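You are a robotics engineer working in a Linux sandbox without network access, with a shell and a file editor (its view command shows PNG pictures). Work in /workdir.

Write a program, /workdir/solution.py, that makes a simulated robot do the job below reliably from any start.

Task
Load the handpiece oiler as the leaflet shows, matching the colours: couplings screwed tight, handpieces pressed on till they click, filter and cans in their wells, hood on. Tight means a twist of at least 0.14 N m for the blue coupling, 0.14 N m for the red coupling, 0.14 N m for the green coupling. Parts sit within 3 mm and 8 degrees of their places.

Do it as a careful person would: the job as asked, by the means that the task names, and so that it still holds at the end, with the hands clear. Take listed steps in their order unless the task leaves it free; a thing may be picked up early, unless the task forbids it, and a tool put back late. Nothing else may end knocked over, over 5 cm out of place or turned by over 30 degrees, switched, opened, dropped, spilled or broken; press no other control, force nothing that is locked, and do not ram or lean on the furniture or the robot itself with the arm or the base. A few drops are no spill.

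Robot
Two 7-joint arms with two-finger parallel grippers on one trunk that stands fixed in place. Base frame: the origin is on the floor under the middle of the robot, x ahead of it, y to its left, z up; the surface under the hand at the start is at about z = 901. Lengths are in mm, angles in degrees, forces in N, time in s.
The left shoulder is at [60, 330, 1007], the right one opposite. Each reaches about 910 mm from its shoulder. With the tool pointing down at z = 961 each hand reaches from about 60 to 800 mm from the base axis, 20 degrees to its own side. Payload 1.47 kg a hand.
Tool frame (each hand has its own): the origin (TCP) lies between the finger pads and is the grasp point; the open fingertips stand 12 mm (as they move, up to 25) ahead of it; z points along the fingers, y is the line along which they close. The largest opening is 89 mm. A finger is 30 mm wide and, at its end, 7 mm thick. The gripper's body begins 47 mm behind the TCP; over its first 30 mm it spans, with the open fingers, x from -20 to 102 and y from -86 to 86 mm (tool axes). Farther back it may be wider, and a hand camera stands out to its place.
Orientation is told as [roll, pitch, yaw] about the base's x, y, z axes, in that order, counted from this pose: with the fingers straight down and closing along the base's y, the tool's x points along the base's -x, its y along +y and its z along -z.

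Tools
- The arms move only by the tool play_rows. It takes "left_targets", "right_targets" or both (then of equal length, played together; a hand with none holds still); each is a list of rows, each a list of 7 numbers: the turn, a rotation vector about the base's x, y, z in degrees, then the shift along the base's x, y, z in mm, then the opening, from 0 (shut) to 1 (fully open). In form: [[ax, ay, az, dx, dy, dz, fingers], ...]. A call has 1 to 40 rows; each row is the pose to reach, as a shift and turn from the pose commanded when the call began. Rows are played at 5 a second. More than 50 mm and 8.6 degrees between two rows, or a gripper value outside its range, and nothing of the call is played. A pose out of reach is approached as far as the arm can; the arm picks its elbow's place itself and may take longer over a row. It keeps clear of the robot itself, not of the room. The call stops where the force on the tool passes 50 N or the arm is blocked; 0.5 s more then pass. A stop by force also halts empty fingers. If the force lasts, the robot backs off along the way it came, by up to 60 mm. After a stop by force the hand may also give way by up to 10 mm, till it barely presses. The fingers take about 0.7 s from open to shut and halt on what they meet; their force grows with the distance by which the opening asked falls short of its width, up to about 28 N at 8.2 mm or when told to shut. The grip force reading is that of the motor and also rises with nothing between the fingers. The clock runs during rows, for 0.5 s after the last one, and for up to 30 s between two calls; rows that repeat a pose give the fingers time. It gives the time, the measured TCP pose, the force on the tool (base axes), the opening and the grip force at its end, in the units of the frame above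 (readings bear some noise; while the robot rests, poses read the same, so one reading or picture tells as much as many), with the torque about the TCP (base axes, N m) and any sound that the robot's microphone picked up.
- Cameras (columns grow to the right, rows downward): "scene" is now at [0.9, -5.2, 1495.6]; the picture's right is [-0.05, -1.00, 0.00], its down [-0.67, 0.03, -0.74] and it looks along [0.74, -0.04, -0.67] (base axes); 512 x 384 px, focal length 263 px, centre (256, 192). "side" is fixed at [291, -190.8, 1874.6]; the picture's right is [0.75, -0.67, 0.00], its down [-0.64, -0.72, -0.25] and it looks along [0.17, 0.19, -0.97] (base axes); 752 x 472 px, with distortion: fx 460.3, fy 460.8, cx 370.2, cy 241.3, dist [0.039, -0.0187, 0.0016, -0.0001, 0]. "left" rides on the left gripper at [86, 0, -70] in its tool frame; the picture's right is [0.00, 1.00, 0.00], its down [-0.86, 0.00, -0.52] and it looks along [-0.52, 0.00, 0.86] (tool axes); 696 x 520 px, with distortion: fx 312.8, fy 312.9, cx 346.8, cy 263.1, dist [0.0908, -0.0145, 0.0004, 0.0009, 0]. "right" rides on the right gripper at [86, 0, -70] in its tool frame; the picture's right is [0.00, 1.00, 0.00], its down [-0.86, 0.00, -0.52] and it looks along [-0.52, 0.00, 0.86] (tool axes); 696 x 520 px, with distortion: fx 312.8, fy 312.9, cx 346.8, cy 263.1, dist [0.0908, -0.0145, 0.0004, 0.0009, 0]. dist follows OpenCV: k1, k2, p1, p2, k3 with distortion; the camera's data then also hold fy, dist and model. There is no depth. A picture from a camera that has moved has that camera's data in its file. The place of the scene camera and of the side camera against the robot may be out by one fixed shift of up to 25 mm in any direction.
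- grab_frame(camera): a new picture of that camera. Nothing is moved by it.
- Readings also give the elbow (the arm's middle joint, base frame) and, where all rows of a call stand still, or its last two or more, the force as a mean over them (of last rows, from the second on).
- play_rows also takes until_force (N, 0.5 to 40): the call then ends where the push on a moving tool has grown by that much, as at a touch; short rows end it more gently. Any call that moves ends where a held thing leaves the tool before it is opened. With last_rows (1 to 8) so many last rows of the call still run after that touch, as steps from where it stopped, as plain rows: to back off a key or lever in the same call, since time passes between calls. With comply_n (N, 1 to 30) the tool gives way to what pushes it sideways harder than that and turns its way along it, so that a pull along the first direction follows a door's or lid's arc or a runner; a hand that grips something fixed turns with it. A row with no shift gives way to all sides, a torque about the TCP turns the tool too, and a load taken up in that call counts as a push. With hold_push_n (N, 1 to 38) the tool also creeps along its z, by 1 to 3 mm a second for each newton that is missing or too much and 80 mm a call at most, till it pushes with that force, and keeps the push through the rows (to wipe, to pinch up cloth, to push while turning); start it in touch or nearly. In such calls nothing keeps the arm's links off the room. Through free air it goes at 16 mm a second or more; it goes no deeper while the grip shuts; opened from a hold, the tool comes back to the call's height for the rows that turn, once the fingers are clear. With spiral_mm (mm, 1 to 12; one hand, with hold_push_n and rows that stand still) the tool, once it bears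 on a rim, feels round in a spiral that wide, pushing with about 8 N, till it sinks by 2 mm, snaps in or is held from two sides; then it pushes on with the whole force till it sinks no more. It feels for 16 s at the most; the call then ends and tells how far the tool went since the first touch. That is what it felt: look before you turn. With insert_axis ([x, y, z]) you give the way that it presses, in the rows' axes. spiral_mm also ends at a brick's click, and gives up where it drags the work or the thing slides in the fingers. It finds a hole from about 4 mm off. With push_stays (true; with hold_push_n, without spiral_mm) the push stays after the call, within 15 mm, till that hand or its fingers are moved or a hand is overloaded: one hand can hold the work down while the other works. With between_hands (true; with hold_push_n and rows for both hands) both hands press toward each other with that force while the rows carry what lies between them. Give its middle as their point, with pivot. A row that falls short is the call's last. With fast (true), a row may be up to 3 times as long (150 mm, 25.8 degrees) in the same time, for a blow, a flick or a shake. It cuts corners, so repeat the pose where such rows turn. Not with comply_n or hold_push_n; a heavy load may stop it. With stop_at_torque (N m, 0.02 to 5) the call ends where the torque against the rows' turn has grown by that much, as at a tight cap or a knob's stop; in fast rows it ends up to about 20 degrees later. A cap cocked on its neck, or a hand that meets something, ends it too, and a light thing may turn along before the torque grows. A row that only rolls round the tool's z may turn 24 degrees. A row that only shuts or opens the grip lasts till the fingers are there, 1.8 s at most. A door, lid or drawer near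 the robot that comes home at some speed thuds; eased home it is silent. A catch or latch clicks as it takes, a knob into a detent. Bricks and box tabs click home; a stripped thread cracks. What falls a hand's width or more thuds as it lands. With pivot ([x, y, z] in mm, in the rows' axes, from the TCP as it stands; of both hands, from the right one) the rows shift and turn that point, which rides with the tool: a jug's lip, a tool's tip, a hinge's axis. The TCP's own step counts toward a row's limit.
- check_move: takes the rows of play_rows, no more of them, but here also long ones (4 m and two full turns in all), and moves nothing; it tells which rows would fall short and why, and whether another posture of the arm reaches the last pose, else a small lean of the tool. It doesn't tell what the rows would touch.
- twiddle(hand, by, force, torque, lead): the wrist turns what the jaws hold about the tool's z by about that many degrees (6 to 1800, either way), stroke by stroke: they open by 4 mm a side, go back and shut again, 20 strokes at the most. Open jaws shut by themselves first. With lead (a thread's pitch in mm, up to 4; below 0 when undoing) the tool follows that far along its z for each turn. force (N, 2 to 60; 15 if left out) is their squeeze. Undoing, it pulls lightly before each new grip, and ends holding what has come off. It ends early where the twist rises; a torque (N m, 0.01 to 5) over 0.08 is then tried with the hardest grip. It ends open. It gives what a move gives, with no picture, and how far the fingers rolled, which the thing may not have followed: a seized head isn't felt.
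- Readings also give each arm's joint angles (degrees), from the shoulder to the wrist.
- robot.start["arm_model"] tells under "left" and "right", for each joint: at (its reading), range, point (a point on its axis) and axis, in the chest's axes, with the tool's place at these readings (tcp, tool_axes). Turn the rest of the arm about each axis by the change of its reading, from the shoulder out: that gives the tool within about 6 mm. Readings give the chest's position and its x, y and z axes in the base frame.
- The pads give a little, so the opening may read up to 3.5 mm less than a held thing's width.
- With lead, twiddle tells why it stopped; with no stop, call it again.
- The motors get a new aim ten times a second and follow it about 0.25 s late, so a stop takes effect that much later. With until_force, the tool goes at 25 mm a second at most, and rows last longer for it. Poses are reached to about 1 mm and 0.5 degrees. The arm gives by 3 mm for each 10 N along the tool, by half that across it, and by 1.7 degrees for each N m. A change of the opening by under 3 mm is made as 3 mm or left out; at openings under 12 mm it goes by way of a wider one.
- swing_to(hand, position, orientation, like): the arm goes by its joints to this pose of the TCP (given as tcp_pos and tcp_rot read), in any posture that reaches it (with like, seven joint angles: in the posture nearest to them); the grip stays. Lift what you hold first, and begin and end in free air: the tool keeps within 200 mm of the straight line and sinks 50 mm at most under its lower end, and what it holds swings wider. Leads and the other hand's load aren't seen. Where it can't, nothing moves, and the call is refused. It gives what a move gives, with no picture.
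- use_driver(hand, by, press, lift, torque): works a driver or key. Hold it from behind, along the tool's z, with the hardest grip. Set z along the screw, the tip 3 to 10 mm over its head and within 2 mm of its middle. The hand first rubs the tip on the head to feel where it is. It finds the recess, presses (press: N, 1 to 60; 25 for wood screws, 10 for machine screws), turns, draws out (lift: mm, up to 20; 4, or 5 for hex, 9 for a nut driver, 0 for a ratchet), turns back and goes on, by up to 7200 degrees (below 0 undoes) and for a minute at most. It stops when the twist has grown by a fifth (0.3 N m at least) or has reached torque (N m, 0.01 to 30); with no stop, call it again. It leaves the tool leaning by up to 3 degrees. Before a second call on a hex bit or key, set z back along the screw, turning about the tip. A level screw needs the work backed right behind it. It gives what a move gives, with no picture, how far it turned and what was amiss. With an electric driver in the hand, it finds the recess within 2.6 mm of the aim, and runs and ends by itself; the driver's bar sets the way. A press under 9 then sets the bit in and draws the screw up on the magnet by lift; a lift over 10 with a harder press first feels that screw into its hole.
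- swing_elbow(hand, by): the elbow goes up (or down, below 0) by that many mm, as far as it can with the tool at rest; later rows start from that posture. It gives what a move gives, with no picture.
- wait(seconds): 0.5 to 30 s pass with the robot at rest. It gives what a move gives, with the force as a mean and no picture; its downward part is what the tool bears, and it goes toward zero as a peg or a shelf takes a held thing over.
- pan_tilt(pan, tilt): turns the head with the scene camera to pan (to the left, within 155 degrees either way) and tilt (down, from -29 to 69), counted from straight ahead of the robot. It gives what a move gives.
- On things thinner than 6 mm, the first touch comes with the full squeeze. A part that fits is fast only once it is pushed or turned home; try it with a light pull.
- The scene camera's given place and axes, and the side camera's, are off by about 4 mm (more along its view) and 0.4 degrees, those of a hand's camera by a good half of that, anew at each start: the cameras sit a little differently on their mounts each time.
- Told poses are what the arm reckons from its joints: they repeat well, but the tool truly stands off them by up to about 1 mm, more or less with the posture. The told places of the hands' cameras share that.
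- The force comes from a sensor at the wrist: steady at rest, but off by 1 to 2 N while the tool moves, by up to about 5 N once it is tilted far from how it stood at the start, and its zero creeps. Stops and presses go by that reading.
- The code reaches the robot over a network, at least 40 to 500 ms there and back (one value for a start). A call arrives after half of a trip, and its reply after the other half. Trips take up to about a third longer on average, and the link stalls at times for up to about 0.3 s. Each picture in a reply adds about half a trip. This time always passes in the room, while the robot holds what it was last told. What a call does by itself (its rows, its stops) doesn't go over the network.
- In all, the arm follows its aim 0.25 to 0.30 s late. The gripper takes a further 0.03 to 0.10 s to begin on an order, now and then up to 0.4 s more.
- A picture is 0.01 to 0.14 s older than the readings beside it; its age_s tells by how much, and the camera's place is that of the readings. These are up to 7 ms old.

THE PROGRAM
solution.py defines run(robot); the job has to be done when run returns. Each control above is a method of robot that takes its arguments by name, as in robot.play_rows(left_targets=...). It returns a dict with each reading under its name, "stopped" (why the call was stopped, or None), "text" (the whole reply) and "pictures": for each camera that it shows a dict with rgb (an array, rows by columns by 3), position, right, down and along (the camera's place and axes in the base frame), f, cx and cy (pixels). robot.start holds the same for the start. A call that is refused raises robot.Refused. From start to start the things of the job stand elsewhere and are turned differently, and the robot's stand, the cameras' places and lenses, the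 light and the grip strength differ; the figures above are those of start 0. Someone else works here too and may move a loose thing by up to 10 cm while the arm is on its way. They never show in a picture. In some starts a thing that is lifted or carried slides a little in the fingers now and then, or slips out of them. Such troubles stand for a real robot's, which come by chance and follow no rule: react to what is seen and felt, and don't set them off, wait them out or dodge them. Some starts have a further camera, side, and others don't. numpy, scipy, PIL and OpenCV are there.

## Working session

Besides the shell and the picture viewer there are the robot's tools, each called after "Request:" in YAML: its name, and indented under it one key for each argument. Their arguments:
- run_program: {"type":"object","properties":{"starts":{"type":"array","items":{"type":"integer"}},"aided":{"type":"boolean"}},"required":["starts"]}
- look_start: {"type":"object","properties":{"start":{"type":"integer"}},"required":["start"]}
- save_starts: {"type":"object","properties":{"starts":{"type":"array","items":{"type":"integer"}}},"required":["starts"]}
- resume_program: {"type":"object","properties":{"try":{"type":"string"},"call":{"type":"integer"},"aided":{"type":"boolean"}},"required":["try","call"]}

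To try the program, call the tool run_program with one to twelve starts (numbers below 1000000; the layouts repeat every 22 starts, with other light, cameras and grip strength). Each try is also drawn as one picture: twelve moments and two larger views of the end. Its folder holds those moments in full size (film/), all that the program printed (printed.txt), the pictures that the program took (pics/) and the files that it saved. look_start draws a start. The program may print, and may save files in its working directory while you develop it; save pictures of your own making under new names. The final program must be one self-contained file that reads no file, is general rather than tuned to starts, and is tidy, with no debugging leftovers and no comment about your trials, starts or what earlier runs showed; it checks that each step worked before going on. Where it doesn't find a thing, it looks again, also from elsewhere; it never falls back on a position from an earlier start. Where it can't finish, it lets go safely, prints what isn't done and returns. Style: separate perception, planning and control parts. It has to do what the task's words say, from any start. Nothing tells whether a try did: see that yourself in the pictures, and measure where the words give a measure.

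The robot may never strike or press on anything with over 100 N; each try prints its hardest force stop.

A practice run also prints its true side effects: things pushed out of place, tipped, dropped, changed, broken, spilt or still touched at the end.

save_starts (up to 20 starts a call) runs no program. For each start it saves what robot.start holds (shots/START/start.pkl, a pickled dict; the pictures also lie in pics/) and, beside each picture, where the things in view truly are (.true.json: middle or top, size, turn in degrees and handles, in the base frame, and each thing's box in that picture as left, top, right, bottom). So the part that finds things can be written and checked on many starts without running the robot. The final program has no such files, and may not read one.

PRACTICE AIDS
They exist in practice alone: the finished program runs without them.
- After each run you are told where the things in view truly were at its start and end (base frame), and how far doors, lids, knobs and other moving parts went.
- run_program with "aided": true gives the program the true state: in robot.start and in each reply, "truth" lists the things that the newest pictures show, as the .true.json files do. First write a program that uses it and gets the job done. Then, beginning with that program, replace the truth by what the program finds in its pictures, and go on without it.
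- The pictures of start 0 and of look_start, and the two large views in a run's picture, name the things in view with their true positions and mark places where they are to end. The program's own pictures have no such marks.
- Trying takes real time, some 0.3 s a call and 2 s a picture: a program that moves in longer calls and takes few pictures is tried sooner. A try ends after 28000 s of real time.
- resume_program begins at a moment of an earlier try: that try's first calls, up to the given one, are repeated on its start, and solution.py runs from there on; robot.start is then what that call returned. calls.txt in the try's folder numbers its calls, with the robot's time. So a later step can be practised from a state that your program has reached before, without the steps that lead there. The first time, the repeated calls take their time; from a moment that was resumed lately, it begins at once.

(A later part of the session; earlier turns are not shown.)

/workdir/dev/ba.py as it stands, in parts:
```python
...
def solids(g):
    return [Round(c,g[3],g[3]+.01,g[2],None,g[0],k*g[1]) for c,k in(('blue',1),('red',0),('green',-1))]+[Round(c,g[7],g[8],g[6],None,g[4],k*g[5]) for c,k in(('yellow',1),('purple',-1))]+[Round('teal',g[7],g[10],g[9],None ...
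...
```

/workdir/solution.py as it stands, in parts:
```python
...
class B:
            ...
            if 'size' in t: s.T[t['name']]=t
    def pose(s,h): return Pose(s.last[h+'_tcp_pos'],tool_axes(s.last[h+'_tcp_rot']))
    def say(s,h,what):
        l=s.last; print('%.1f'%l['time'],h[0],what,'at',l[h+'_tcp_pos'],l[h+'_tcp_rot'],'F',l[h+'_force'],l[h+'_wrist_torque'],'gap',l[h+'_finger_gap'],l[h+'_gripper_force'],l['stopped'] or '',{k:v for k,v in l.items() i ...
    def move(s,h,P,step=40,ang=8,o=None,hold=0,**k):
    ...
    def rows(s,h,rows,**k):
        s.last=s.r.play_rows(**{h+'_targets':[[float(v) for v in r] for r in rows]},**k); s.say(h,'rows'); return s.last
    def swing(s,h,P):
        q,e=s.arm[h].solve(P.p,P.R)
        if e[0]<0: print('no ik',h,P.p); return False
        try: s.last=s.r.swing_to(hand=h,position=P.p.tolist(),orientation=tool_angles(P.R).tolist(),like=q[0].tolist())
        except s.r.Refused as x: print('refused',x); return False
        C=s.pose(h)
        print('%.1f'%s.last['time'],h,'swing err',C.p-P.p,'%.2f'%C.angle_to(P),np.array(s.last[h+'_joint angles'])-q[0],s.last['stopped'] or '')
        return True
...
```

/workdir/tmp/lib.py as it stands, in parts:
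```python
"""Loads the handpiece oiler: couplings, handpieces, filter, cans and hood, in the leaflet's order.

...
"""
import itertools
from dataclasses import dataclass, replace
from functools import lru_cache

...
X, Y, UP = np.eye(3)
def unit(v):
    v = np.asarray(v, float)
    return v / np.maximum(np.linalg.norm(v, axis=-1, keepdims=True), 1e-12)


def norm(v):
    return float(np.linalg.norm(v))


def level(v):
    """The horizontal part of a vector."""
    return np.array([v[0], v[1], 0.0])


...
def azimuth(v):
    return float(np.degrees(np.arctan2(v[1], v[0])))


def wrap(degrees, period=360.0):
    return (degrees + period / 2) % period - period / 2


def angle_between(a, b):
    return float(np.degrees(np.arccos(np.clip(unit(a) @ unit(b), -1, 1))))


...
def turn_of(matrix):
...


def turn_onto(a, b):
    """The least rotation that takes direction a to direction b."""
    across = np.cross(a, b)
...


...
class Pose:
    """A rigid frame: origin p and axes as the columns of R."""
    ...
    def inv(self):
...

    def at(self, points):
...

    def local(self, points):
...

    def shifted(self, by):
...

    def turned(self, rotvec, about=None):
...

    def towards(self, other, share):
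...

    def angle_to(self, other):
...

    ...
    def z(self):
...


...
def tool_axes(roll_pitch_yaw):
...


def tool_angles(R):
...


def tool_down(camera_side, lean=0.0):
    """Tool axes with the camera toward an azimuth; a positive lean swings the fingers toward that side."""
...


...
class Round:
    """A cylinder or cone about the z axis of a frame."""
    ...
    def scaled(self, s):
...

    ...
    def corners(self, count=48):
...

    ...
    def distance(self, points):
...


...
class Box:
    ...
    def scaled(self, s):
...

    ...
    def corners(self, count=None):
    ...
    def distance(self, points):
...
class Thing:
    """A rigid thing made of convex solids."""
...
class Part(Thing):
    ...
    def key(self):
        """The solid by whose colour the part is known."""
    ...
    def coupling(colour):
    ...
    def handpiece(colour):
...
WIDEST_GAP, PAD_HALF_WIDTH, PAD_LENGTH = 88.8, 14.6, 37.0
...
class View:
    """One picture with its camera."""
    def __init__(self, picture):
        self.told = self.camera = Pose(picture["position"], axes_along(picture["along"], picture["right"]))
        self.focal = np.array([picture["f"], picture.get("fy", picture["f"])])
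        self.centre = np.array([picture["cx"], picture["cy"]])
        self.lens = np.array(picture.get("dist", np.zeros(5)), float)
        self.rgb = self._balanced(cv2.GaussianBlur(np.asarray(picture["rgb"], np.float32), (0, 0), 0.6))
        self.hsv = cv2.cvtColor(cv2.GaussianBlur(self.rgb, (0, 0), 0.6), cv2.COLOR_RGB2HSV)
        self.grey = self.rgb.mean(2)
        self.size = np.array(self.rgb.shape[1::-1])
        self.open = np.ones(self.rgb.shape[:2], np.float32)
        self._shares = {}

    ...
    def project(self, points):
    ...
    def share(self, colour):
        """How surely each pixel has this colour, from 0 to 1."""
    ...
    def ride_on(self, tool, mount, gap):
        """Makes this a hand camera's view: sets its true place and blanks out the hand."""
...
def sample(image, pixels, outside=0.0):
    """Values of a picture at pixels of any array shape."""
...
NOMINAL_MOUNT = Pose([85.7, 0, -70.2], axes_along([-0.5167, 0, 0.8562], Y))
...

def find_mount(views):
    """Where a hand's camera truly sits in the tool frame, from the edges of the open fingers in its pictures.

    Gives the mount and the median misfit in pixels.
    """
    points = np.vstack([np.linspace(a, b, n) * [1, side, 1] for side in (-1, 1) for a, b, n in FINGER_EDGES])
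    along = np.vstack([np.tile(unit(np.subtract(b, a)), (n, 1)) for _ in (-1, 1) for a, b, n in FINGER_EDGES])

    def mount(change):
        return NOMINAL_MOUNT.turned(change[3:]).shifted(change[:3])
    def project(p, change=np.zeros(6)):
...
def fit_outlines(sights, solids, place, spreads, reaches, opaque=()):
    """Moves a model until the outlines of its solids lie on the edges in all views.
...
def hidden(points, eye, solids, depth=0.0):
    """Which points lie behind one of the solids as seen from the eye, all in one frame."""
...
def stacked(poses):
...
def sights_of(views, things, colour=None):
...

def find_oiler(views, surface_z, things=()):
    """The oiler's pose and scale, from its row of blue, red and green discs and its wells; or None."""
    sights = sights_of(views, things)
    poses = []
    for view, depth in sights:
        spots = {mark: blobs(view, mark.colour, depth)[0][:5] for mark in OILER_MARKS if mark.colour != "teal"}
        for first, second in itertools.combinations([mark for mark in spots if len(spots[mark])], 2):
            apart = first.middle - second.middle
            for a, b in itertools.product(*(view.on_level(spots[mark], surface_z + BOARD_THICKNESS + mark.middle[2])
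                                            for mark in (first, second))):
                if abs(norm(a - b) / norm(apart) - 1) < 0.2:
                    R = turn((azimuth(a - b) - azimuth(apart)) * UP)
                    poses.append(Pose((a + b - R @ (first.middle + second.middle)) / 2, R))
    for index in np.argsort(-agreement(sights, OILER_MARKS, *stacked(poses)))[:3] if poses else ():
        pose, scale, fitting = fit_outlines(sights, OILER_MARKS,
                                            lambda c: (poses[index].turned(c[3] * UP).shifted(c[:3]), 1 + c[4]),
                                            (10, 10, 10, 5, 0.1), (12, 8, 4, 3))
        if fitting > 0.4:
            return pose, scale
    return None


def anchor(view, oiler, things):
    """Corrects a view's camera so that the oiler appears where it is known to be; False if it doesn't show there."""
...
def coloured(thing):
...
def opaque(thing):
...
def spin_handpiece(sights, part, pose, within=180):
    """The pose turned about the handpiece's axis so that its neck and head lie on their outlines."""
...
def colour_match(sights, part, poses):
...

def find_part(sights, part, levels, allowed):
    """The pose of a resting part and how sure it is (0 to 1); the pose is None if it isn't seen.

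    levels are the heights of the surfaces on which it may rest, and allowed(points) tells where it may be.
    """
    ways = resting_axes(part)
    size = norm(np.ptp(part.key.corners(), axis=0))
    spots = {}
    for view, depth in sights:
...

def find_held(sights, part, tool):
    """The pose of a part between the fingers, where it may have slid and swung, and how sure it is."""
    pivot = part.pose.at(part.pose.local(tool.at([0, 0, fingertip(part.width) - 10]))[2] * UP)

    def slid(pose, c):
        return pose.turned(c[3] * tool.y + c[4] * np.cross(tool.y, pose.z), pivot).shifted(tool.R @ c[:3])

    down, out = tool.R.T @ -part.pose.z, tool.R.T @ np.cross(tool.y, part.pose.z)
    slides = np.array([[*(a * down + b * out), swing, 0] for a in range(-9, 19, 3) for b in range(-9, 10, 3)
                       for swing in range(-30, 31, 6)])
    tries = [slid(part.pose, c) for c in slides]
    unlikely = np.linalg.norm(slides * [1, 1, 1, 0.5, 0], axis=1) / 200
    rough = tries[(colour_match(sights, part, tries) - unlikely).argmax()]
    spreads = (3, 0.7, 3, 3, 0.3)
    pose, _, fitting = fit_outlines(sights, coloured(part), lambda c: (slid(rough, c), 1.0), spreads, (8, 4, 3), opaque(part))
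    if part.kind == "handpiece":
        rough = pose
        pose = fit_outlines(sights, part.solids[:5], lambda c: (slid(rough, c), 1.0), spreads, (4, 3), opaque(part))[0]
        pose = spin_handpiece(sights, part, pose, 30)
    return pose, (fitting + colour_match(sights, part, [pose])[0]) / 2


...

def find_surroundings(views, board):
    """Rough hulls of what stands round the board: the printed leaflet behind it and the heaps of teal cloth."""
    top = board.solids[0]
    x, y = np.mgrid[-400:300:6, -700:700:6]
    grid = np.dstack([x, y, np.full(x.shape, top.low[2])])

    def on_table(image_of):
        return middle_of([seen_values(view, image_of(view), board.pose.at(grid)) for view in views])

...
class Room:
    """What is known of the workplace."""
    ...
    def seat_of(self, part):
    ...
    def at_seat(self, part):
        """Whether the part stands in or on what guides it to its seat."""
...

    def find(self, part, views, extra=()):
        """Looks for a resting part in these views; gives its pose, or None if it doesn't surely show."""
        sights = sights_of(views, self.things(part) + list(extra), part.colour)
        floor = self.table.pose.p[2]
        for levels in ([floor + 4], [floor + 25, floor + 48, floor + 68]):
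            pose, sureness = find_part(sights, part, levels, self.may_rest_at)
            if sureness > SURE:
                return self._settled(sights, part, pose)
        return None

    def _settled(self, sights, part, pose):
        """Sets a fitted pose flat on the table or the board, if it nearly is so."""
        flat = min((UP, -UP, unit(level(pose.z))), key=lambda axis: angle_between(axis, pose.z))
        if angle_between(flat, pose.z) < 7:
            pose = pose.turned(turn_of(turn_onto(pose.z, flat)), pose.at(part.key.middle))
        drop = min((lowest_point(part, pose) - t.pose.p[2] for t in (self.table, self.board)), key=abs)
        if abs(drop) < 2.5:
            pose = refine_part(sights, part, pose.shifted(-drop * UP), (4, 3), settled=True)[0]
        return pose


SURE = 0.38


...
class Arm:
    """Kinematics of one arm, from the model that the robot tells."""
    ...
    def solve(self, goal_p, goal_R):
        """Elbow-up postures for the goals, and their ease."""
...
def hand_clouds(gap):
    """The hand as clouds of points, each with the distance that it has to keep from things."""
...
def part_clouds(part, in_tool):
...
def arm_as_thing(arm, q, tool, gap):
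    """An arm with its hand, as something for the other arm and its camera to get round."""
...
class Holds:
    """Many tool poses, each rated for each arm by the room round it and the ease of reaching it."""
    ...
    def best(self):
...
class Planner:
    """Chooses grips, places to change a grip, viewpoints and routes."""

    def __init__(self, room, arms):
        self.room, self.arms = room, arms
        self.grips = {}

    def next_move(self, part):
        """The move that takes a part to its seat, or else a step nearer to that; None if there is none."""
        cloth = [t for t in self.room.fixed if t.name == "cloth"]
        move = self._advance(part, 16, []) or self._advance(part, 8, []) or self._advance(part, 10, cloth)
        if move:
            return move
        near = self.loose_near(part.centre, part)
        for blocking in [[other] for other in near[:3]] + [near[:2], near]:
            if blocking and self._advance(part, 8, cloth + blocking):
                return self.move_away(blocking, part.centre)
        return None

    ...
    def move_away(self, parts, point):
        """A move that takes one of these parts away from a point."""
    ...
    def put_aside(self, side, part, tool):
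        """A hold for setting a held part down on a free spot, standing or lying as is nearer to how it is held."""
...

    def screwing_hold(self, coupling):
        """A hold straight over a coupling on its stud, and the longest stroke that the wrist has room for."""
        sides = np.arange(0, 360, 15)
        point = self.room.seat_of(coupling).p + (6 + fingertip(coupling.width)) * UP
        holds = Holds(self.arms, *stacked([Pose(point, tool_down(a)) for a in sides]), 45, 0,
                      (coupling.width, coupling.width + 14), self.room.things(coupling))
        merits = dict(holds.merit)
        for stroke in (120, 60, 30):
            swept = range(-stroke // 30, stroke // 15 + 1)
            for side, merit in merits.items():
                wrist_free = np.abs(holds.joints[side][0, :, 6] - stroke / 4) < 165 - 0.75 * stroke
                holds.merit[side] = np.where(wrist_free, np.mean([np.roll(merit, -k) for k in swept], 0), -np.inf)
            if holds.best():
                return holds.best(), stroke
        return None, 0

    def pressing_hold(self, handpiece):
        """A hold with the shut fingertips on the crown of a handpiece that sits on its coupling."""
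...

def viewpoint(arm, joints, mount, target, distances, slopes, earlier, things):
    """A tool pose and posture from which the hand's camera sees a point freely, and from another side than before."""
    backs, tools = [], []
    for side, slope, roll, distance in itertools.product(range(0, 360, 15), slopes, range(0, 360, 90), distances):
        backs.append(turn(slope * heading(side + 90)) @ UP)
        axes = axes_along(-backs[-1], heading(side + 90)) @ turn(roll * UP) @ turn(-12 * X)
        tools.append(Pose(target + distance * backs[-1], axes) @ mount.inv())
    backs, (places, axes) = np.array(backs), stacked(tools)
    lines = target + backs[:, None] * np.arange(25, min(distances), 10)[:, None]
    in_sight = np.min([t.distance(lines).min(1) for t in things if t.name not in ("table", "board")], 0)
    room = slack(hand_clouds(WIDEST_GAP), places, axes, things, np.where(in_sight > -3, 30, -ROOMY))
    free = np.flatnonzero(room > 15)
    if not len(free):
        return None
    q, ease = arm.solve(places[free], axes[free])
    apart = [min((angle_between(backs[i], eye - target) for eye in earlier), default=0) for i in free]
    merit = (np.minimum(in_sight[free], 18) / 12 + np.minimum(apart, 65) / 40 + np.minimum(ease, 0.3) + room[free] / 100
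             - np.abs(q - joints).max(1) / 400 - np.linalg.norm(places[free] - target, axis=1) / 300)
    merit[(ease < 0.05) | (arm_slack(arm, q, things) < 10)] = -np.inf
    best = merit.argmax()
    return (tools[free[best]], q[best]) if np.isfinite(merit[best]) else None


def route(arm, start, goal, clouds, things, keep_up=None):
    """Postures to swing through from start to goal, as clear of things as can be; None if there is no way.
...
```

```bash
cd /workdir && cat > src/r_control.py <<'E'
# ======================================================================================
# Control
# ======================================================================================

class Trouble(Exception):
    """A step didn't work out."""


class Link:
    """The robot's controls and the latest readings that they gave."""

    def __init__(self, robot):
        self.robot, self.readings = robot, robot.start

    def call(self, control, **arguments):
        try:
            self.readings = getattr(self.robot, control)(**arguments)
        except self.robot.Refused as refusal:
            raise Trouble(f"{control} was refused: {refusal}") from refusal
        return self.readings

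    def picture(self, camera):
        return self.robot.grab_frame(camera=camera)["pictures"][camera]


class Hand:
    """One arm with its gripper, its camera and what it holds."""

    def __init__(self, link, side):
        start = link.readings
        self.link, self.side = link, side
        self.outward = 1 if side == "left" else -1
        self.arm = Arm(start["arm_model"][side], Pose(start["chest position"], np.transpose(start["chest axes"])))
        self.home = Pose([300, 520 * self.outward, 1200], tool_down(35 * self.outward, 10))
        self.aim, self.opening = self.pose, self.gap  # what was last commanded
        self.mount, self.told_mount = NOMINAL_MOUNT, None
        self.load = self.load_in_tool = None
        self.load_width = 0.0

    def read(self, name):
        return np.array(self.link.readings[f"{self.side}_{name}"], float)

    @property
    def pose(self):
        return Pose(self.read("tcp_pos"), tool_axes(self.read("tcp_rot")))

    @property
    def joints(self):
        return self.read("joint angles")

    @property
    def gap(self):
        return float(self.read("finger_gap"))

    def as_thing(self):
        return arm_as_thing(self.arm, self.joints, self.pose, self.gap)

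    def clouds(self):
        return hand_clouds(round(self.gap)) + (part_clouds(self.load, self.load_in_tool) if self.load else [])

    def _call(self, control, **arguments):
        reply = self.link.call(control, **arguments)
        self.aim = self.pose
        if self.load:
            part = self.load
            part.pose = self.pose @ self.load_in_tool
            if self.gap < 3:
                self.load = part.pose = None
                raise Trouble(f"the {part.name} slipped out of the fingers")
        return reply

    def _play(self, poses, **options):
        rows = [[*turn_of(pose.R @ self.aim.R.T), *(pose.p - self.aim.p), min(self.opening / WIDEST_GAP, 1)]
                for pose in poses]
        return self._call("play_rows", **{f"{self.side}_targets": np.array(rows).tolist()}, **options)

    def move(self, goal, step=15.0, **options):
        """Goes straight to a pose by so many mm a row; False if the move was stopped on the way."""
        start = self.aim
        way = goal.p - start.p
        count = int(np.clip(np.ceil(max(norm(way) / step, start.angle_to(goal) / 4)), 1, 40))
        stopped = self._play([start.towards(goal, (k + 1) / count) for k in range(count)], **options)["stopped"]
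        reached = start.towards(goal, np.clip((self.pose.p - start.p) @ way / (way @ way + 1e-9), 0, 1)) if stopped else goal
        if norm(reached.p - self.pose.p) < 4:
            self.aim = reached
        return not stopped and self.aim is goal

    def swing(self, goal, joints):
        reply = self._call("swing_to", hand=self.side, position=goal.p.tolist(),
                           orientation=tool_angles(goal.R).tolist(), like=np.asarray(joints).tolist())
        if reply["stopped"] or norm(self.pose.p - goal.p) > 5:
            raise Trouble(f"the {self.side} arm fell short of its goal ({reply['stopped']})")
        self.aim = goal

    def set_opening(self, opening):
        if abs(opening - self.opening) > 1:
            aim, self.opening = self.aim, opening
            self._play([aim, aim])
            self.aim = aim

    def grip(self, part, width):
        self.set_opening(0)
        if not -6 < self.gap - width < 4:
            raise Trouble(f"the fingers shut to {self.gap:.0f} mm, not to the {width:.0f} mm of the {part.name}")
        self.load, self.load_in_tool = part, self.pose.inv() @ part.pose
        self.load_in_tool.p[1] -= self.pose.local(part.pose.at(part.height / 2 * UP))[1]

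    def let_go(self, opening):
        self.load = None
        self.set_opening(opening)

    def push(self, force):
        """Pushes along the fingers; True if something clicked."""
        return bool(self._play([self.aim] * 10, hold_push_n=force).get("heard"))

    def feel_for_hole(self, radius, force):
        """Presses the load down and rubs it round in a spiral until it sinks."""
        self._play([self.aim] * 2, hold_push_n=force, spiral_mm=radius, insert_axis=[0, 0, -1])

    def screw(self, by, torque):
        """Turns what lies between the fingers clockwise, stroke by stroke; True if the torque was reached."""
        reply = self._call("twiddle", hand=self.side, by=by, force=20, torque=torque, lead=1.5)
        self.opening = self.gap
        why = reply["stopped"] or ""
        if why and "torque asked" not in why:
            raise Trouble(f"the screwing stopped: {why}")
        return bool(why)

    def look(self):
        """A picture from the hand's camera, taken at rest."""
        self.link.call("wait", seconds=0.5)
        view = View(self.link.picture(self.side))
        self.told_mount = self.told_mount or self.pose.inv() @ view.told
        view.ride_on(view.told @ self.told_mount.inv(), self.mount, self.gap)
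        return view

    def calibrate(self, views):
        """Finds the camera's true mount from views with open fingers, and corrects them by it."""
        mount, misfit = find_mount(views)
        self.mount = mount if misfit < 0.6 else self.told_mount
        for view in views:
            view.ride_on(view.told @ self.told_mount.inv(), self.mount, self.gap)


E
cat > src/s_job.py <<'E'
TIGHT_TORQUE = 0.2  # N m; 0.14 is asked for, the rest allows for the sensor's error
TOUCH_FORCE, BUMP_FORCE = 4.0, 8.0
SURVEY_POSES = ((400, 330, 45), (400, 70, 45), (540, 70, 35), (540, 330, 35))  # ahead, outward, lean


class Job:
    """The whole job, step by step."""

    def __init__(self, robot):
        link = Link(robot)
        self.hands = {side: Hand(link, side) for side in ("left", "right")}
        self.room = self.planner = None

    # ---- Getting about

    def other(self, hand):
        return next(h for h in self.hands.values() if h is not hand)

    def go(self, hand, pose, joints=None, opening=None):
        """Takes a hand to a pose, round whatever stands in the way."""
        joints = hand.arm.solve(pose.p, pose.R)[0][0] if joints is None else joints
        opening = hand.opening if opening is None else opening
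        hand.set_opening(min(opening, hand.opening))
        if norm(pose.p - hand.aim.p) > 2 or pose.angle_to(hand.aim) > 2:
            way = [joints]
            if self.room:
                things = self.room.things(hand.load) + [self.other(hand).as_thing()]
                keep_up = hand.load_in_tool.z if hand.load and hand.load.kind == "hood" else None
                way = route(hand.arm, hand.joints, joints, hand.clouds(), things, keep_up)
            if way is None:
                raise Trouble(f"the {hand.side} hand has no free way")
            for stopover in way[:-1]:
                hand.swing(hand.arm.pose(stopover), stopover)
            hand.swing(pose, joints)
        hand.set_opening(opening)

    def park(self, hand):
        self.go(hand, hand.home)

    def working_hand(self, side):
        """This hand, with the other one out of its way."""
        self.park(self.other(self.hands[side]))
        return self.hands[side]

    def nearest_hand(self, point):
        return self.working_hand("left" if point[1] > 0 else "right")

    @contextmanager
    def hovering(self, hold):
        """Brings a hand before a hold, and afterwards back there unless it has taken a part."""
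        hand = self.working_hand(hold.side)
        self.go(hand, hold.back, hold.back_joints, hold.opening)
        try:
            yield hand
        finally:
            if not hand.load:
                hand.set_opening(hold.opening)
                hand.move(Pose(hand.aim.p + hold.back.p - hold.pose.p, hand.aim.R)
                          if hand.aim.p[2] < hold.pose.p[2] + 8 else Pose(hold.back.p, hand.aim.R))

    # ---- Looking

    def overview(self):
        """Views of the whole workplace from above."""
        views = []
        for side in self.hands:
            hand, own = self.working_hand(side), []
            for ahead, outward, lean in SURVEY_POSES:
                self.go(hand, Pose([ahead, outward * hand.outward, 1170], tool_down(0, lean)), opening=WIDEST_GAP)
                own.append(hand.look())
            if not self.room:
                hand.calibrate(own)
            views += own
        return views

    def explore(self):
        for hand in self.hands.values():
            self.park(hand)
        views = self.overview()
        oiler = find_oiler(views, SURFACE_Z)
        if not oiler:
            raise Trouble("the oiler isn't in sight")
        self.room = Room(views, *oiler)
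        self.planner = Planner(self.room, {side: hand.arm for side, hand in self.hands.items()})
        self.room.find_all(views)
        self.room.add_pegs()

    def look_at(self, hand, point, distances, slopes, count, earlier=(), but=()):
        """Close views of a point from different sides."""
        views = []
        for _ in range(count):
            things = self.room.things() + [self.other(hand).as_thing()]
            eyes = [view.camera.p for view in (*earlier, *views)]
            found = viewpoint(hand.arm, hand.joints, hand.mount, point, distances, slopes, eyes, things, but)
            if found:
                self.go(hand, *found, WIDEST_GAP)
                views.append(hand.look())
        return views

    def search(self, part):
        """Looks all over the workplace for a part whose place isn't known."""
        views = self.overview()
        self.room.find_all(views)
        for point in self.room.hiding_places():
            if part.pose is None:
                views += self.look_at(self.nearest_hand(point), point, (300, 380), (25, 45), 2)
                part.pose = self.room.find(part, views[-2:])
        if part.pose is None:
            raise Trouble(f"the {part.name} is nowhere in sight")

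    def locate(self, part):
        """Measures a resting part's pose from close by."""
        if part.pose is None:
            self.search(part)
        seated = self.room.at_seat(part)
        views = self.look_at(self.nearest_hand(part.centre), part.centre, (210, 260, 320),
                             (50, 60, 70) if seated else (25, 40, 50), 2, but=[part])
        for view in views if seated else ():
            anchor(view, self.room.oiler, self.room.things(self.room.oiler))
        self.room.recheck(views, part)
        part.pose = self.room.find(part, views)
        if part.pose is None:
            raise Trouble(f"the {part.name} isn't where it was")
        return views

    def locate_load(self, hand, count=2):
        """Measures how a hand holds its part, with its own camera and from so many places with the other hand's."""
        part, helper = hand.load, self.other(hand)
        views = self.look_at(helper, part.pose.at(8 * UP), (260, 320, 400), (50, 60, 70), count, but=[part])
        views += [helper.look()] * (count == 0) + [hand.look()]
        arm = [hand.as_thing()]
        for view in views if self.room.oiler.distance(part.pose.p) < 60 else ():
            anchor(view, self.room.oiler, self.room.things(self.room.oiler) + arm * (view is not views[-1]))
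        things = self.room.things(part)
        sights = sights_of(views[:-1], things + arm, part.colour) + sights_of(views[-1:], things, part.colour)
        pose, sureness = find_held(sights, part, hand.pose)
        if sureness < SURE:
            raise Trouble(f"the {part.name} can't be made out between the fingers")
        part.pose, hand.load_in_tool = pose, hand.pose.inv() @ pose

    # ---- Moving parts

    def take(self, part, hold, views):
        with self.hovering(hold) as hand:
            view = hand.look()
            before = part.centre
            if not self.room.still_there(part, view, views) or self.room.recheck([view], part):
                raise Trouble(f"something has moved near the {part.name}")
            if not hand.move(hold.pose.shifted(level(part.centre - before)), 5, until_force=BUMP_FORCE):
                raise Trouble(f"the fingers met something on their way to the {part.name}")
            hand.grip(part, hold.width)
        if not hand.move(hand.aim.shifted(hold.lifted.p - hold.pose.p), 6):
            raise Trouble(f"the {part.name} doesn't come free")
        return hand

    def line_up(self, hand, goal):
        """Brings the held part to a pose in free air, by what the cameras see."""
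        part = hand.load
        for count in (2, 1, 1, 1):
            self.locate_load(hand, 2)
            R = goal.R if part.kind in ("handpiece", "hood") else turn_onto(part.pose.z, goal.z) @ part.pose.R
            tilt = part.pose.angle_to(Pose(R=R))
            tool = Pose(goal.p, R) @ hand.load_in_tool.inv()
            if tilt > 5 and not self.planner.can_set_down(hand.side, part, tool, goal):
                raise Trouble(f"the {part.name} has slid too far in the fingers")
            small = norm(goal.p - part.pose.p) < 8 and tilt < 5
            if not hand.move(tool, 4, until_force=BUMP_FORCE):
                raise Trouble(f"the {part.name} met something")
            if small:
                return
        raise Trouble(f"the {part.name} doesn't keep still in the fingers")

    def set_down(self, hand, hold, goal, entry):
        """Lowers the held part to a pose, through a guide of this depth, and lets go of it."""
        part = hand.load
        self.go(hand, hold.lifted, hold.lifted_joints)
        hover = entry + 12

        def short_of_goal():
            return part.pose.p[2] - goal.p[2] > 2.5

        try:
            hand.move(hold.pose.shifted(hover * UP), 5, until_force=TOUCH_FORCE)
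            for attempt in range(3):
                self.line_up(hand, goal.shifted(hover * UP))
                above = hand.aim
                hand.move(above.shifted(-(hover + 3) * UP), 1.2, until_force=TOUCH_FORCE)
                if entry and short_of_goal() and attempt:
                    hand.feel_for_hole(3, 8)
                if not (entry and short_of_goal()):
                    break
                hand.move(above, 5)
            else:
                raise Trouble(f"the {part.name} doesn't go into its place")
            hand.let_go(hold.opening)
        finally:
            self.park(self.other(hand))
            hand.move(hand.aim.shifted((hold.lifted if hand.load else hold.back).p - hold.pose.p))

    def advance(self, part):
        """Moves a part to its seat, or does what has to come before that."""
        views = self.locate(part)
        if self.room.at_seat(part):
            return
        move = self.planner.next_move(part)
        if move and move.part is not part:
            views = self.locate(move.part)
            move = self.planner.move_away([move.part], part.centre)
        if not move:
            raise Trouble(f"there is no way to get hold of the {part.name}")
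        goal = move.leave.pose @ move.take.pose.inv() @ move.part.pose
        hand = self.take(move.part, move.take, views)
        self.set_down(hand, move.leave, goal, part.entry - part.rest if move.to_seat else 0)

    # ---- Fastening

    def screw_tight(self, coupling):
        hold, stroke = self.planner.screwing_hold(coupling)
        if not hold:
            raise Trouble(f"there is no room to turn the {coupling.name}")
        with self.hovering(hold) as hand:
            by = 360 if stroke == 120 else stroke
            for _ in range(2400 // by):
                if not hand.move(hold.pose, 5, until_force=BUMP_FORCE):
                    raise Trouble(f"the fingers met something at the {coupling.name}")
                if hand.screw(by, TIGHT_TORQUE):
                    return
        raise Trouble(f"the {coupling.name} doesn't get tight")

    def press_home(self, handpiece):
        hold = self.planner.pressing_hold(handpiece)
        if not hold:
            raise Trouble(f"there is no room to press on the {handpiece.name}")
        with self.hovering(hold) as hand:
            if hand.move(hold.pose.shifted(6 * unit(hold.pose.p - hold.back.p)), 2, until_force=TOUCH_FORCE):
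                raise Trouble(f"the fingers missed the {handpiece.name}")
            if not any(hand.push(force) for force in (14, 22, 28, 33, 38)):
                raise Trouble(f"the {handpiece.name} didn't click")

    def load(self, part):
        for _ in range(10):
            try:
                if not self.room.at_seat(part):
                    self.advance(part)
                if self.room.at_seat(part):
                    if part.kind == "coupling":
                        self.screw_tight(part)
                    elif part.kind == "handpiece":
                        self.press_home(part)
                    self.locate(part)
                    part.done = self.room.is_home(part)
                    if part.done:
                        return
                    raise Trouble(f"the {part.name} doesn't sit right")
            except Trouble as trouble:
                print(f"Trouble: {trouble}.")
                self.recover()
        raise Trouble(f"the {part.name} can't be loaded")

    def recover(self):
        """Frees the hands of what they hold."""
        for hand in self.hands.values():
            if hand.load:
                part = hand.load
                hold = self.planner.put_aside(hand.side, part, hand.pose)
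                if hold:
                    self.go(hand, hold.lifted, hold.lifted_joints)
                hand.move(hand.aim.shifted(-70 * UP), 2, until_force=TOUCH_FORCE)
                hand.let_go(min(hand.gap + 20, WIDEST_GAP))
                hand.move(hand.aim.shifted((part.height + 20) * unit(UP - hand.aim.z)))

    def do(self):
        self.explore()
        for part in self.room.parts:
            self.load(part)
        for hand in self.hands.values():
            self.park(hand)


def run(robot):
    job = Job(robot)
    try:
        job.do()
    except Trouble as trouble:
        print(f"Giving up: {trouble}.")
E
python3 - <<'E'
p='/workdir/src/f_room.py'; s=open(p).read()
old=s[s.index("    def find(self, part, views, extra=()):"):s.index("    def _settled(")]
new='''    def is_home(self, part):
        if not self.at_seat(part):
            return False
        seat = self.seat_of(part)
        spin = {"handpiece": 360, "hood": 180}.get(part.kind)
        twist = abs(wrap(azimuth(part.pose.x) - azimuth(seat.x), spin)) if spin else 0
        return part.pose.p[2] - seat.p[2] < 1.5 and twist < 7

    def hiding_places(self):
        return self.oiler.pose.at([[x, y, 0] for x in (-130, 130) for y in (0, -220, 220, -440, 440)])

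    def add_pegs(self):
        """The pegs on which the handpieces stand stay behind when those are taken."""
        peg = [Round("clear", -4, 0, 12).scaled(self.scale), Round("clear", 0, 18, 5).scaled(self.scale)]
        self.fixed += [Thing("peg", peg, Pose(part.pose.p), margin=0) for part in self.parts
                       if part.kind == "handpiece" and part.pose is not None and part.pose.z[2] > 0.9]

    def find_all(self, views):
        loose = [part for part in self.parts if not part.done]
        for part in loose:
            part.pose = None
        for part in sorted(loose, key=lambda part: ("can", "hood", "coupling", "handpiece", "filter").index(part.kind)):
            part.pose = self.find(part, views)

    def find(self, part, views):
        """Looks for a resting part in these views; gives its pose, or None if it doesn't surely show."""
        sights = sights_of(views, self.things(part), part.colour)
        if self.at_seat(part):
            pose, sureness = find_seated(sights, part, Pose(self.seat_of(part).p, turn_onto(part.pose.z, UP) @ part.pose.R))
            if sureness > SURE:
                return pose
        floor = self.table.pose.p[2]
        for levels in ([floor + 4], [floor + 25, floor + 48, floor + 68]):
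            pose, sureness = find_part(sights, part, levels, self.may_rest_at)
            if sureness > SURE:
                pose = self._settled(sights, part, pose)
                return spin_handpiece(sights, part, pose) if part.kind == "handpiece" else pose
        return None

    def still_there(self, part, view, earlier):
        """Whether a new view agrees with a part's pose."""
        return shows(sights_of([view], self.things(part), part.colour), part) is not False

    def recheck(self, views, but):
        """Finds anew the loose parts that these views show to have left their places; gives those parts."""
        moved = [part for part in self.parts if part is not but and part.pose is not None and not part.done
                 and shows(sights_of(views, self.things(part), part.colour), part) is False]
        for part in moved:
            part.pose = self.find(part, views)
        return moved

'''
s=s.replace(old,new).replace("SURE = 0.38\n","SURE, SURFACE_Z = 0.38, 901.0\n")
open(p,'w').write(s)
p='/workdir/src/e_find.py'; s=open(p).read()
s=s.replace('''def find_held(''','''def shows(sights, part):
    """Whether a part's colour shows where its pose has it; None if too little of that place is in sight."""
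    points = part.key.middle + 0.6 * (part.key.corners(8) - part.key.middle)
    shares = []
    for view, depth in sights:
        pixels = view.project(part.pose.at(points))
        seen = sample(depth, pixels) > norm(part.centre - view.camera.p)
        seen &= ~hidden(points, part.pose.local(view.camera.p), opaque(part)[1:])
        if seen.mean() > 0.45:
            shares.append(sample(view.share(part.colour), pixels[seen]).mean())
    return bool(max(shares) > 0.25) if shares else None


def find_seated(sights, part, seat):
    """The pose of a part that sits in or over its seat, and how sure it is."""
    tries = [seat.shifted(rise * UP) for rise in np.arange(0, part.entry + 2, 2)]
    rough = tries[colour_match(sights, part, tries).argmax()]
    spreads = (1, 1, 3, 0.5, 0.5, 1 if part.kind == "hood" else 1e-3)
    pose, _, fitting = fit_outlines(sights, coloured(part), lambda c: (rough.turned(c[3:]).shifted(c[:3]), 1.0),
                                    spreads, (5, 4, 3), opaque(part))
    if part.kind == "handpiece":
        pose = spin_handpiece(sights, part, pose)
    return pose, (fitting + colour_match(sights, part, [pose])[0]) / 2


def find_held(''')
open(p,'w').write(s)
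p='/workdir/src/q_plan.py'; s=open(p).read()
s=s.replace("def viewpoint(arm, joints, mount, target, distances, slopes, earlier, things):","def viewpoint(arm, joints, mount, target, distances, slopes, earlier, things, but):")
s=s.replace("""for t in things if t.name not in ("table", "board")], 0)""","""for t in things if t.name not in ("table", "board", "peg") and t not in but], 0)""")
s=s.replace('''    def screwing_hold(''','''    def can_set_down(self, side, part, tool, goal):
        return Holds({side: self.arms[side]}, *stacked([tool]), 40, 0, (part.width, part.width + 8),
                     self.room.things(part)).best() is not None

    def screwing_hold(''')
open(p,'w').write(s)
p='/workdir/src/a_geom.py'; s=open(p).read()
s=s.replace("import itertools\n","import itertools\nfrom contextlib import contextmanager\n")
open(p,'w').write(s)
E
cat > dev/harness.py <<'E'


# ---------------------------------------------------------------- dev harness (not in the final program)
import pickle as _pk, time as _time, traceback as _tb, functools as _ft
np.set_printoptions(precision=1, suppress=True, linewidth=200)
_print = print
_T = {}; _J = []; _N = [0]; _REC = []
def _log(*a):
    with open('log.txt', 'a') as f: _print(*a, file=f)
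def print(*a):
    _log('!!', *a); _print('[%d]' % _N[0], *a)
def _upd(r):
    for t in r.get('truth') or []:
        if 'size' in t: _T[t['name'].replace('-ringed', '')] = dict(t, n=_N[0])
def _pp(p): return None if p is None else (p.p.copy(), p.R.copy())
def _state():
    j = _J[0]; r = j.room
    d = dict(n=_N[0], truth=dict(_T), readings={k: v for k, v in j.hands['left'].link.readings.items() if k not in ('pictures', 'text', 'truth')},
             hands={s: dict(mount=_pp(h.mount), told=_pp(h.told_mount), load=h.load and h.load.name, lit=_pp(h.load_in_tool), aim=_pp(h.aim), opening=h.opening) for s, h in j.hands.items()})
    if r:
        d.update(oiler=_pp(r.oiler.pose), scale=r.scale, parts={p.name: (_pp(p.pose), p.done) for p in r.parts},
                 fixed=[(t.name, _pp(t.pose), t.margin, [(type(s).__name__, s.colour, s.low, s.high) + ((s.radius,) if isinstance(s, Round) else ()) for s in t.solids]) for t in r.fixed if t.name != 'oiler'])
    return d
def _rec(kind, **k):
    with open('rec.pkl', 'ab') as f: _pk.dump(dict(_state(), kind=kind, **k), f)
_call0, _pic0 = Link.call, Link.picture
def _call(self, control, **a):
    h = a.get('hand') or ('left' if 'left_targets' in a else 'right')
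    _N[0] += 1
    try: r = _call0(self, control, **a)
    except Trouble as e: _log(_N[0], 'REFUSED', control, e); _N[0] -= 0; raise
    _upd(r)
    if control != 'wait' or r.get('heard'):
        o = {k: v for k, v in a.items() if k not in ('hand', 'position', 'orientation', 'like') and not k.endswith('targets')}
        x = {k: v for k, v in r.items() if not k.startswith(('left', 'right', 'chest', 'head', 'time', 'text', 'stopped', 'truth', 'pictures'))}
        rows = a.get(h + '_targets')
        _log(_N[0], '%.0f' % r['time'], h[0], control[:5], np.array(rows[-1][3:6]) if rows else '', o or '', 'at', r[h + '_tcp_pos'], r[h + '_tcp_rot'],
             *(('F', r[h + '_force'], r[h + '_wrist_torque']) if control != 'swing_to' else ('q', np.round(r[h + '_joint angles']).astype(int))), 'gap', r[h + '_finger_gap'], (r['stopped'] or '')[:110], x or '')
    return r
def _pic(self, camera):
    _N[0] += 1
    r = self.robot.grab_frame(camera=camera); _upd(r); _log(_N[0], 'PIC', camera)
    p = dict(r['pictures'][camera]); p['n'] = _N[0]
    _rec('pic', cam=camera)
    return p
Link.call, Link.picture = _call, _pic
_vi = View.__init__
def _vinit(self, p): _vi(self, p); self.n = p.get('n')
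View.__init__ = _vinit
_ji = Job.__init__
def _jinit(self, robot): _J[:] = [self]; _ji(self, robot); _upd(robot.start)
Job.__init__ = _jinit
def _cmp(part, pose):
    if pose is None: return 'None'
    r = _J[0].room; t = _T.get(part.name)
    c = np.vstack([pose.at(s.corners(24)) for s in part.solids]); l = np.vstack([s.corners(24) for s in part.solids])
    mid = pose.at((l.min(0) + l.max(0)) / 2)
    s = 'foot %s tilt %.1f az %.0f yaw %.1f' % (pose.p, angle_between(pose.z, UP), azimuth(pose.z), azimuth(pose.x))
    if norm(level(pose.p - r.seat_of(part).p)) < 20: s += ' seatoff %s' % r.seat_of(part).local(pose.p)
    if t: s += ' | TRUE(%d) err %s tilt %s yaw %.0f' % (t['n'], mid - t['centre'], t['tilt'], wrap(t['yaw'] + 90))
    return s
def _wrapf(owner, name, say):
    f = owner[name] if isinstance(owner, dict) else getattr(owner, name)
    def g(*a, **k):
        t0 = _time.process_time(); pre = say(None, *a, **k) if getattr(say, 'pre', 0) else None
        r = f(*a, **k); m = say([r], *a, **k)
        if m: _log('   ', name, m, '(%.1fs)' % (_time.process_time() - t0))
        return r
    if isinstance(owner, dict): owner[name] = g
    else: setattr(owner, name, g)
def _pre(f): f.pre = 1; return f
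def _hs(h): return 'None' if not h else '%s lean %d cam %d open %d' % (h.side[0], angle_between(h.pose.z, -UP), azimuth(h.pose.x), h.opening)
_G = globals()
_wrapf(Room, 'find', _pre(lambda r, self, part, views, *a: _rec('find', part=part.name, views=[(v.n, _pp(v.camera)) for v in views]) if r is None else '%s %s' % (part.name, _cmp(part, r[0]))))
_wrapf(_G, 'find_held', _pre(lambda r, sights, part, tool, *a: _rec('held', part=part.name, views=[(v.n, _pp(v.camera)) for v, _ in sights], tool=_pp(tool)) if r is None else
       '%s sure %.2f slid %s %.1f %s' % (part.name, r[0][1], tool.R.T @ (r[0][0].p - part.pose.p), angle_between(r[0][0].z, part.pose.z), _cmp(part, r[0][0]))))
def _anch(r, view, oiler, things):
    if r is None: view.before = view.camera; return
    return 'pic %s %s shift %s' % (view.n, r[0], (view.camera @ view.before.inv()).at(oiler.pose.at([0, 0, 50])) - oiler.pose.at([0, 0, 50]))
_wrapf(_G, 'anchor', _pre(_anch))
_wrapf(_G, 'find_oiler', lambda r, *a: str(r[0] and (r[0][0].p, round(azimuth(r[0][0].x), 1), round(r[0][1], 3))))
_wrapf(_G, 'find_mount', lambda r, *a: '%s %.2f' % (r[0][0].p, r[0][1]))
_wrapf(_G, 'find_seated', lambda r, *a: 'sure %.2f' % r[0][1])
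_wrapf(_G, 'find_part', lambda r, *a: 'sure %.2f' % r[0][1] if r[0][1] < .6 else '')
_wrapf(_G, 'find_surroundings', lambda r, *a: str([(t.name, t.pose.p.round(), np.round(t.solids[0].low), np.round(t.solids[0].high)) for t in r[0]]).replace('array', ''))
_wrapf(_G, 'route', lambda r, arm, a, b, *x: '' if r[0] else (_rec('route', a=a, b=b, y=arm.shoulder[1]), 'NONE %s %s' % (a, b))[1])
_wrapf(_G, 'viewpoint', lambda r, *a: '' if r[0] else 'NONE')
_wrapf(Room, 'recheck', lambda r, *a: r[0] and str([p.name for p in r[0]]))
_wrapf(Planner, 'next_move', _pre(lambda r, self, part, *a: _rec('plan', part=part.name) if r is None else 'NONE' if not r[0] else '%s: %s -> %s seat %s merit %.1f' % (r[0].part.name, _hs(r[0].take), _hs(r[0].leave), r[0].to_seat, r[0].merit)))
_wrapf(Job, 'load', _pre(lambda r, self, part: (_rec('load', part=part.name), _log('======', _N[0], part.name))[0] if r is None else 'DONE ' + part.name))
_run = run
def run(robot):
    t0 = _time.time()
    try: _run(robot)
    except BaseException: print(_tb.format_exc()[-900:])
    j = _J[0]
    print('calls', _N[0], 'sim %.0f s' % j.hands['left'].link.readings['time'], 'real %.0f s' % (_time.time() - t0), 'cpu %.0f' % _time.process_time(), 'done', j.room and sum(p.done for p in j.room.parts))
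E
cat > dev/build.sh <<'E'
#!/bin/sh
# build.sh [extra files...]: solution.py with the dev harness
cd /workdir; cat src/[a-y]_*.py > tmp/lib.py; cat tmp/lib.py dev/harness.py "$@" > solution.py; python3 -c "import solution" && python3 -m pyflakes tmp/lib.py 2>/dev/null
E
sh dev/build.sh; wc solution.py
```

```text
 2021 11583 98466 solution.py
```

Request:
run_program:
  starts: [5]
  aided: true

```text
start 5: the program ran to its end; ended at 1055 s after 578 calls; force stops 0; side effects: none; picture: runs/011_start5/film.png
truly, at the start (base frame, mm): oil can middle [594.0, 173.0, 977.0], turned -92.0 degrees; cleaner can middle [372.0, 146.0, 931.0], turned -86.0 degrees; mist filter middle [544.0, 303.0, 946.0], turned -89.0 degrees; splash hood middle [675.0, 230.0, 994.0], turned 82.0 degrees; blue coupling middle [438.0, -195.0, 923.0], turned -24.0 degrees; blue-ringed handpiece middle [635.0, -123.0, 970.0], turned -117.0 degrees; red coupling middle [506.0, -178.0, 930.0], turned 143.0 degrees; red-ringed handpiece middle [633.0, -183.0, 970.0], turned -92.0 degrees; green coupling middle [485.0, 36.0, 930.0], turned -160.0 degrees; green-ringed handpiece middle [631.0, -242.0, 970.0], turned -67.0 degrees; handpiece oiler middle [603.0, 20.0, 949.0], turned -92.0 degrees; handpiece board middle [597.0, 20.0, 923.0], turned -92.0 degrees
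truly, at the end (base frame, mm): oil can middle [594.0, 173.0, 977.0], turned -92.0 degrees; cleaner can middle [372.0, 146.0, 931.0], turned -86.0 degrees; mist filter middle [544.0, 303.0, 946.0], turned -89.0 degrees; splash hood middle [675.0, 230.0, 994.0], turned 82.0 degrees; blue coupling middle [565.0, 81.0, 982.0], turned 3.0 degrees; blue-ringed handpiece middle [635.0, -123.0, 970.0], turned -117.0 degrees; red coupling middle [507.0, -176.0, 930.0], turned 53.0 degrees; red-ringed handpiece middle [633.0, -183.0, 970.0], turned -92.0 degrees; green coupling middle [484.0, 39.0, 930.0], turned 111.0 degrees; green-ringed handpiece middle [631.0, -242.0, 970.0], turned -67.0 degrees; rumpled scrub top middle [603.0, 502.0, 953.0], its own corners (two of the hem, then the upper outer ends) [[609.0, 408.0, 913.0], [585.0, 513.0, 911.0], [730.0, 418.0, 921.0], [542.0, 435.0, 910.0]], the middle of its top edge [639.0, 612.0, 914.0], 12% lying open; folded scrub top middle [610.0, -460.0, 937.0]; folded scrub top middle [604.0, -454.0, 918.0]
[42] Trouble: swing_to was refused: it found no way there; nothing moved.
[67] Trouble: swing_to was refused: it found no way there; nothing moved.
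[85] Trouble: swing_to was refused: it found no way there; nothing moved.
[176] Trouble: the blue coupling doesn't sit right.
[182] Trouble: the blue coupling isn't where it was.
[262] Trouble: the blue coupling is nowhere in sight.
[341] Trouble: the blue coupling is nowhere in sight.
[420] Trouble: the blue coupling is nowhere in sight.
[499] Trouble: the blue coupling is nowhere in sight.
[578] Trouble: the blue coupling is nowhere in sight.
[578] Giving up: the blue coupling can't be loaded.
[578] calls 578 sim 1055 s real 1206 s cpu 110 done 0
```

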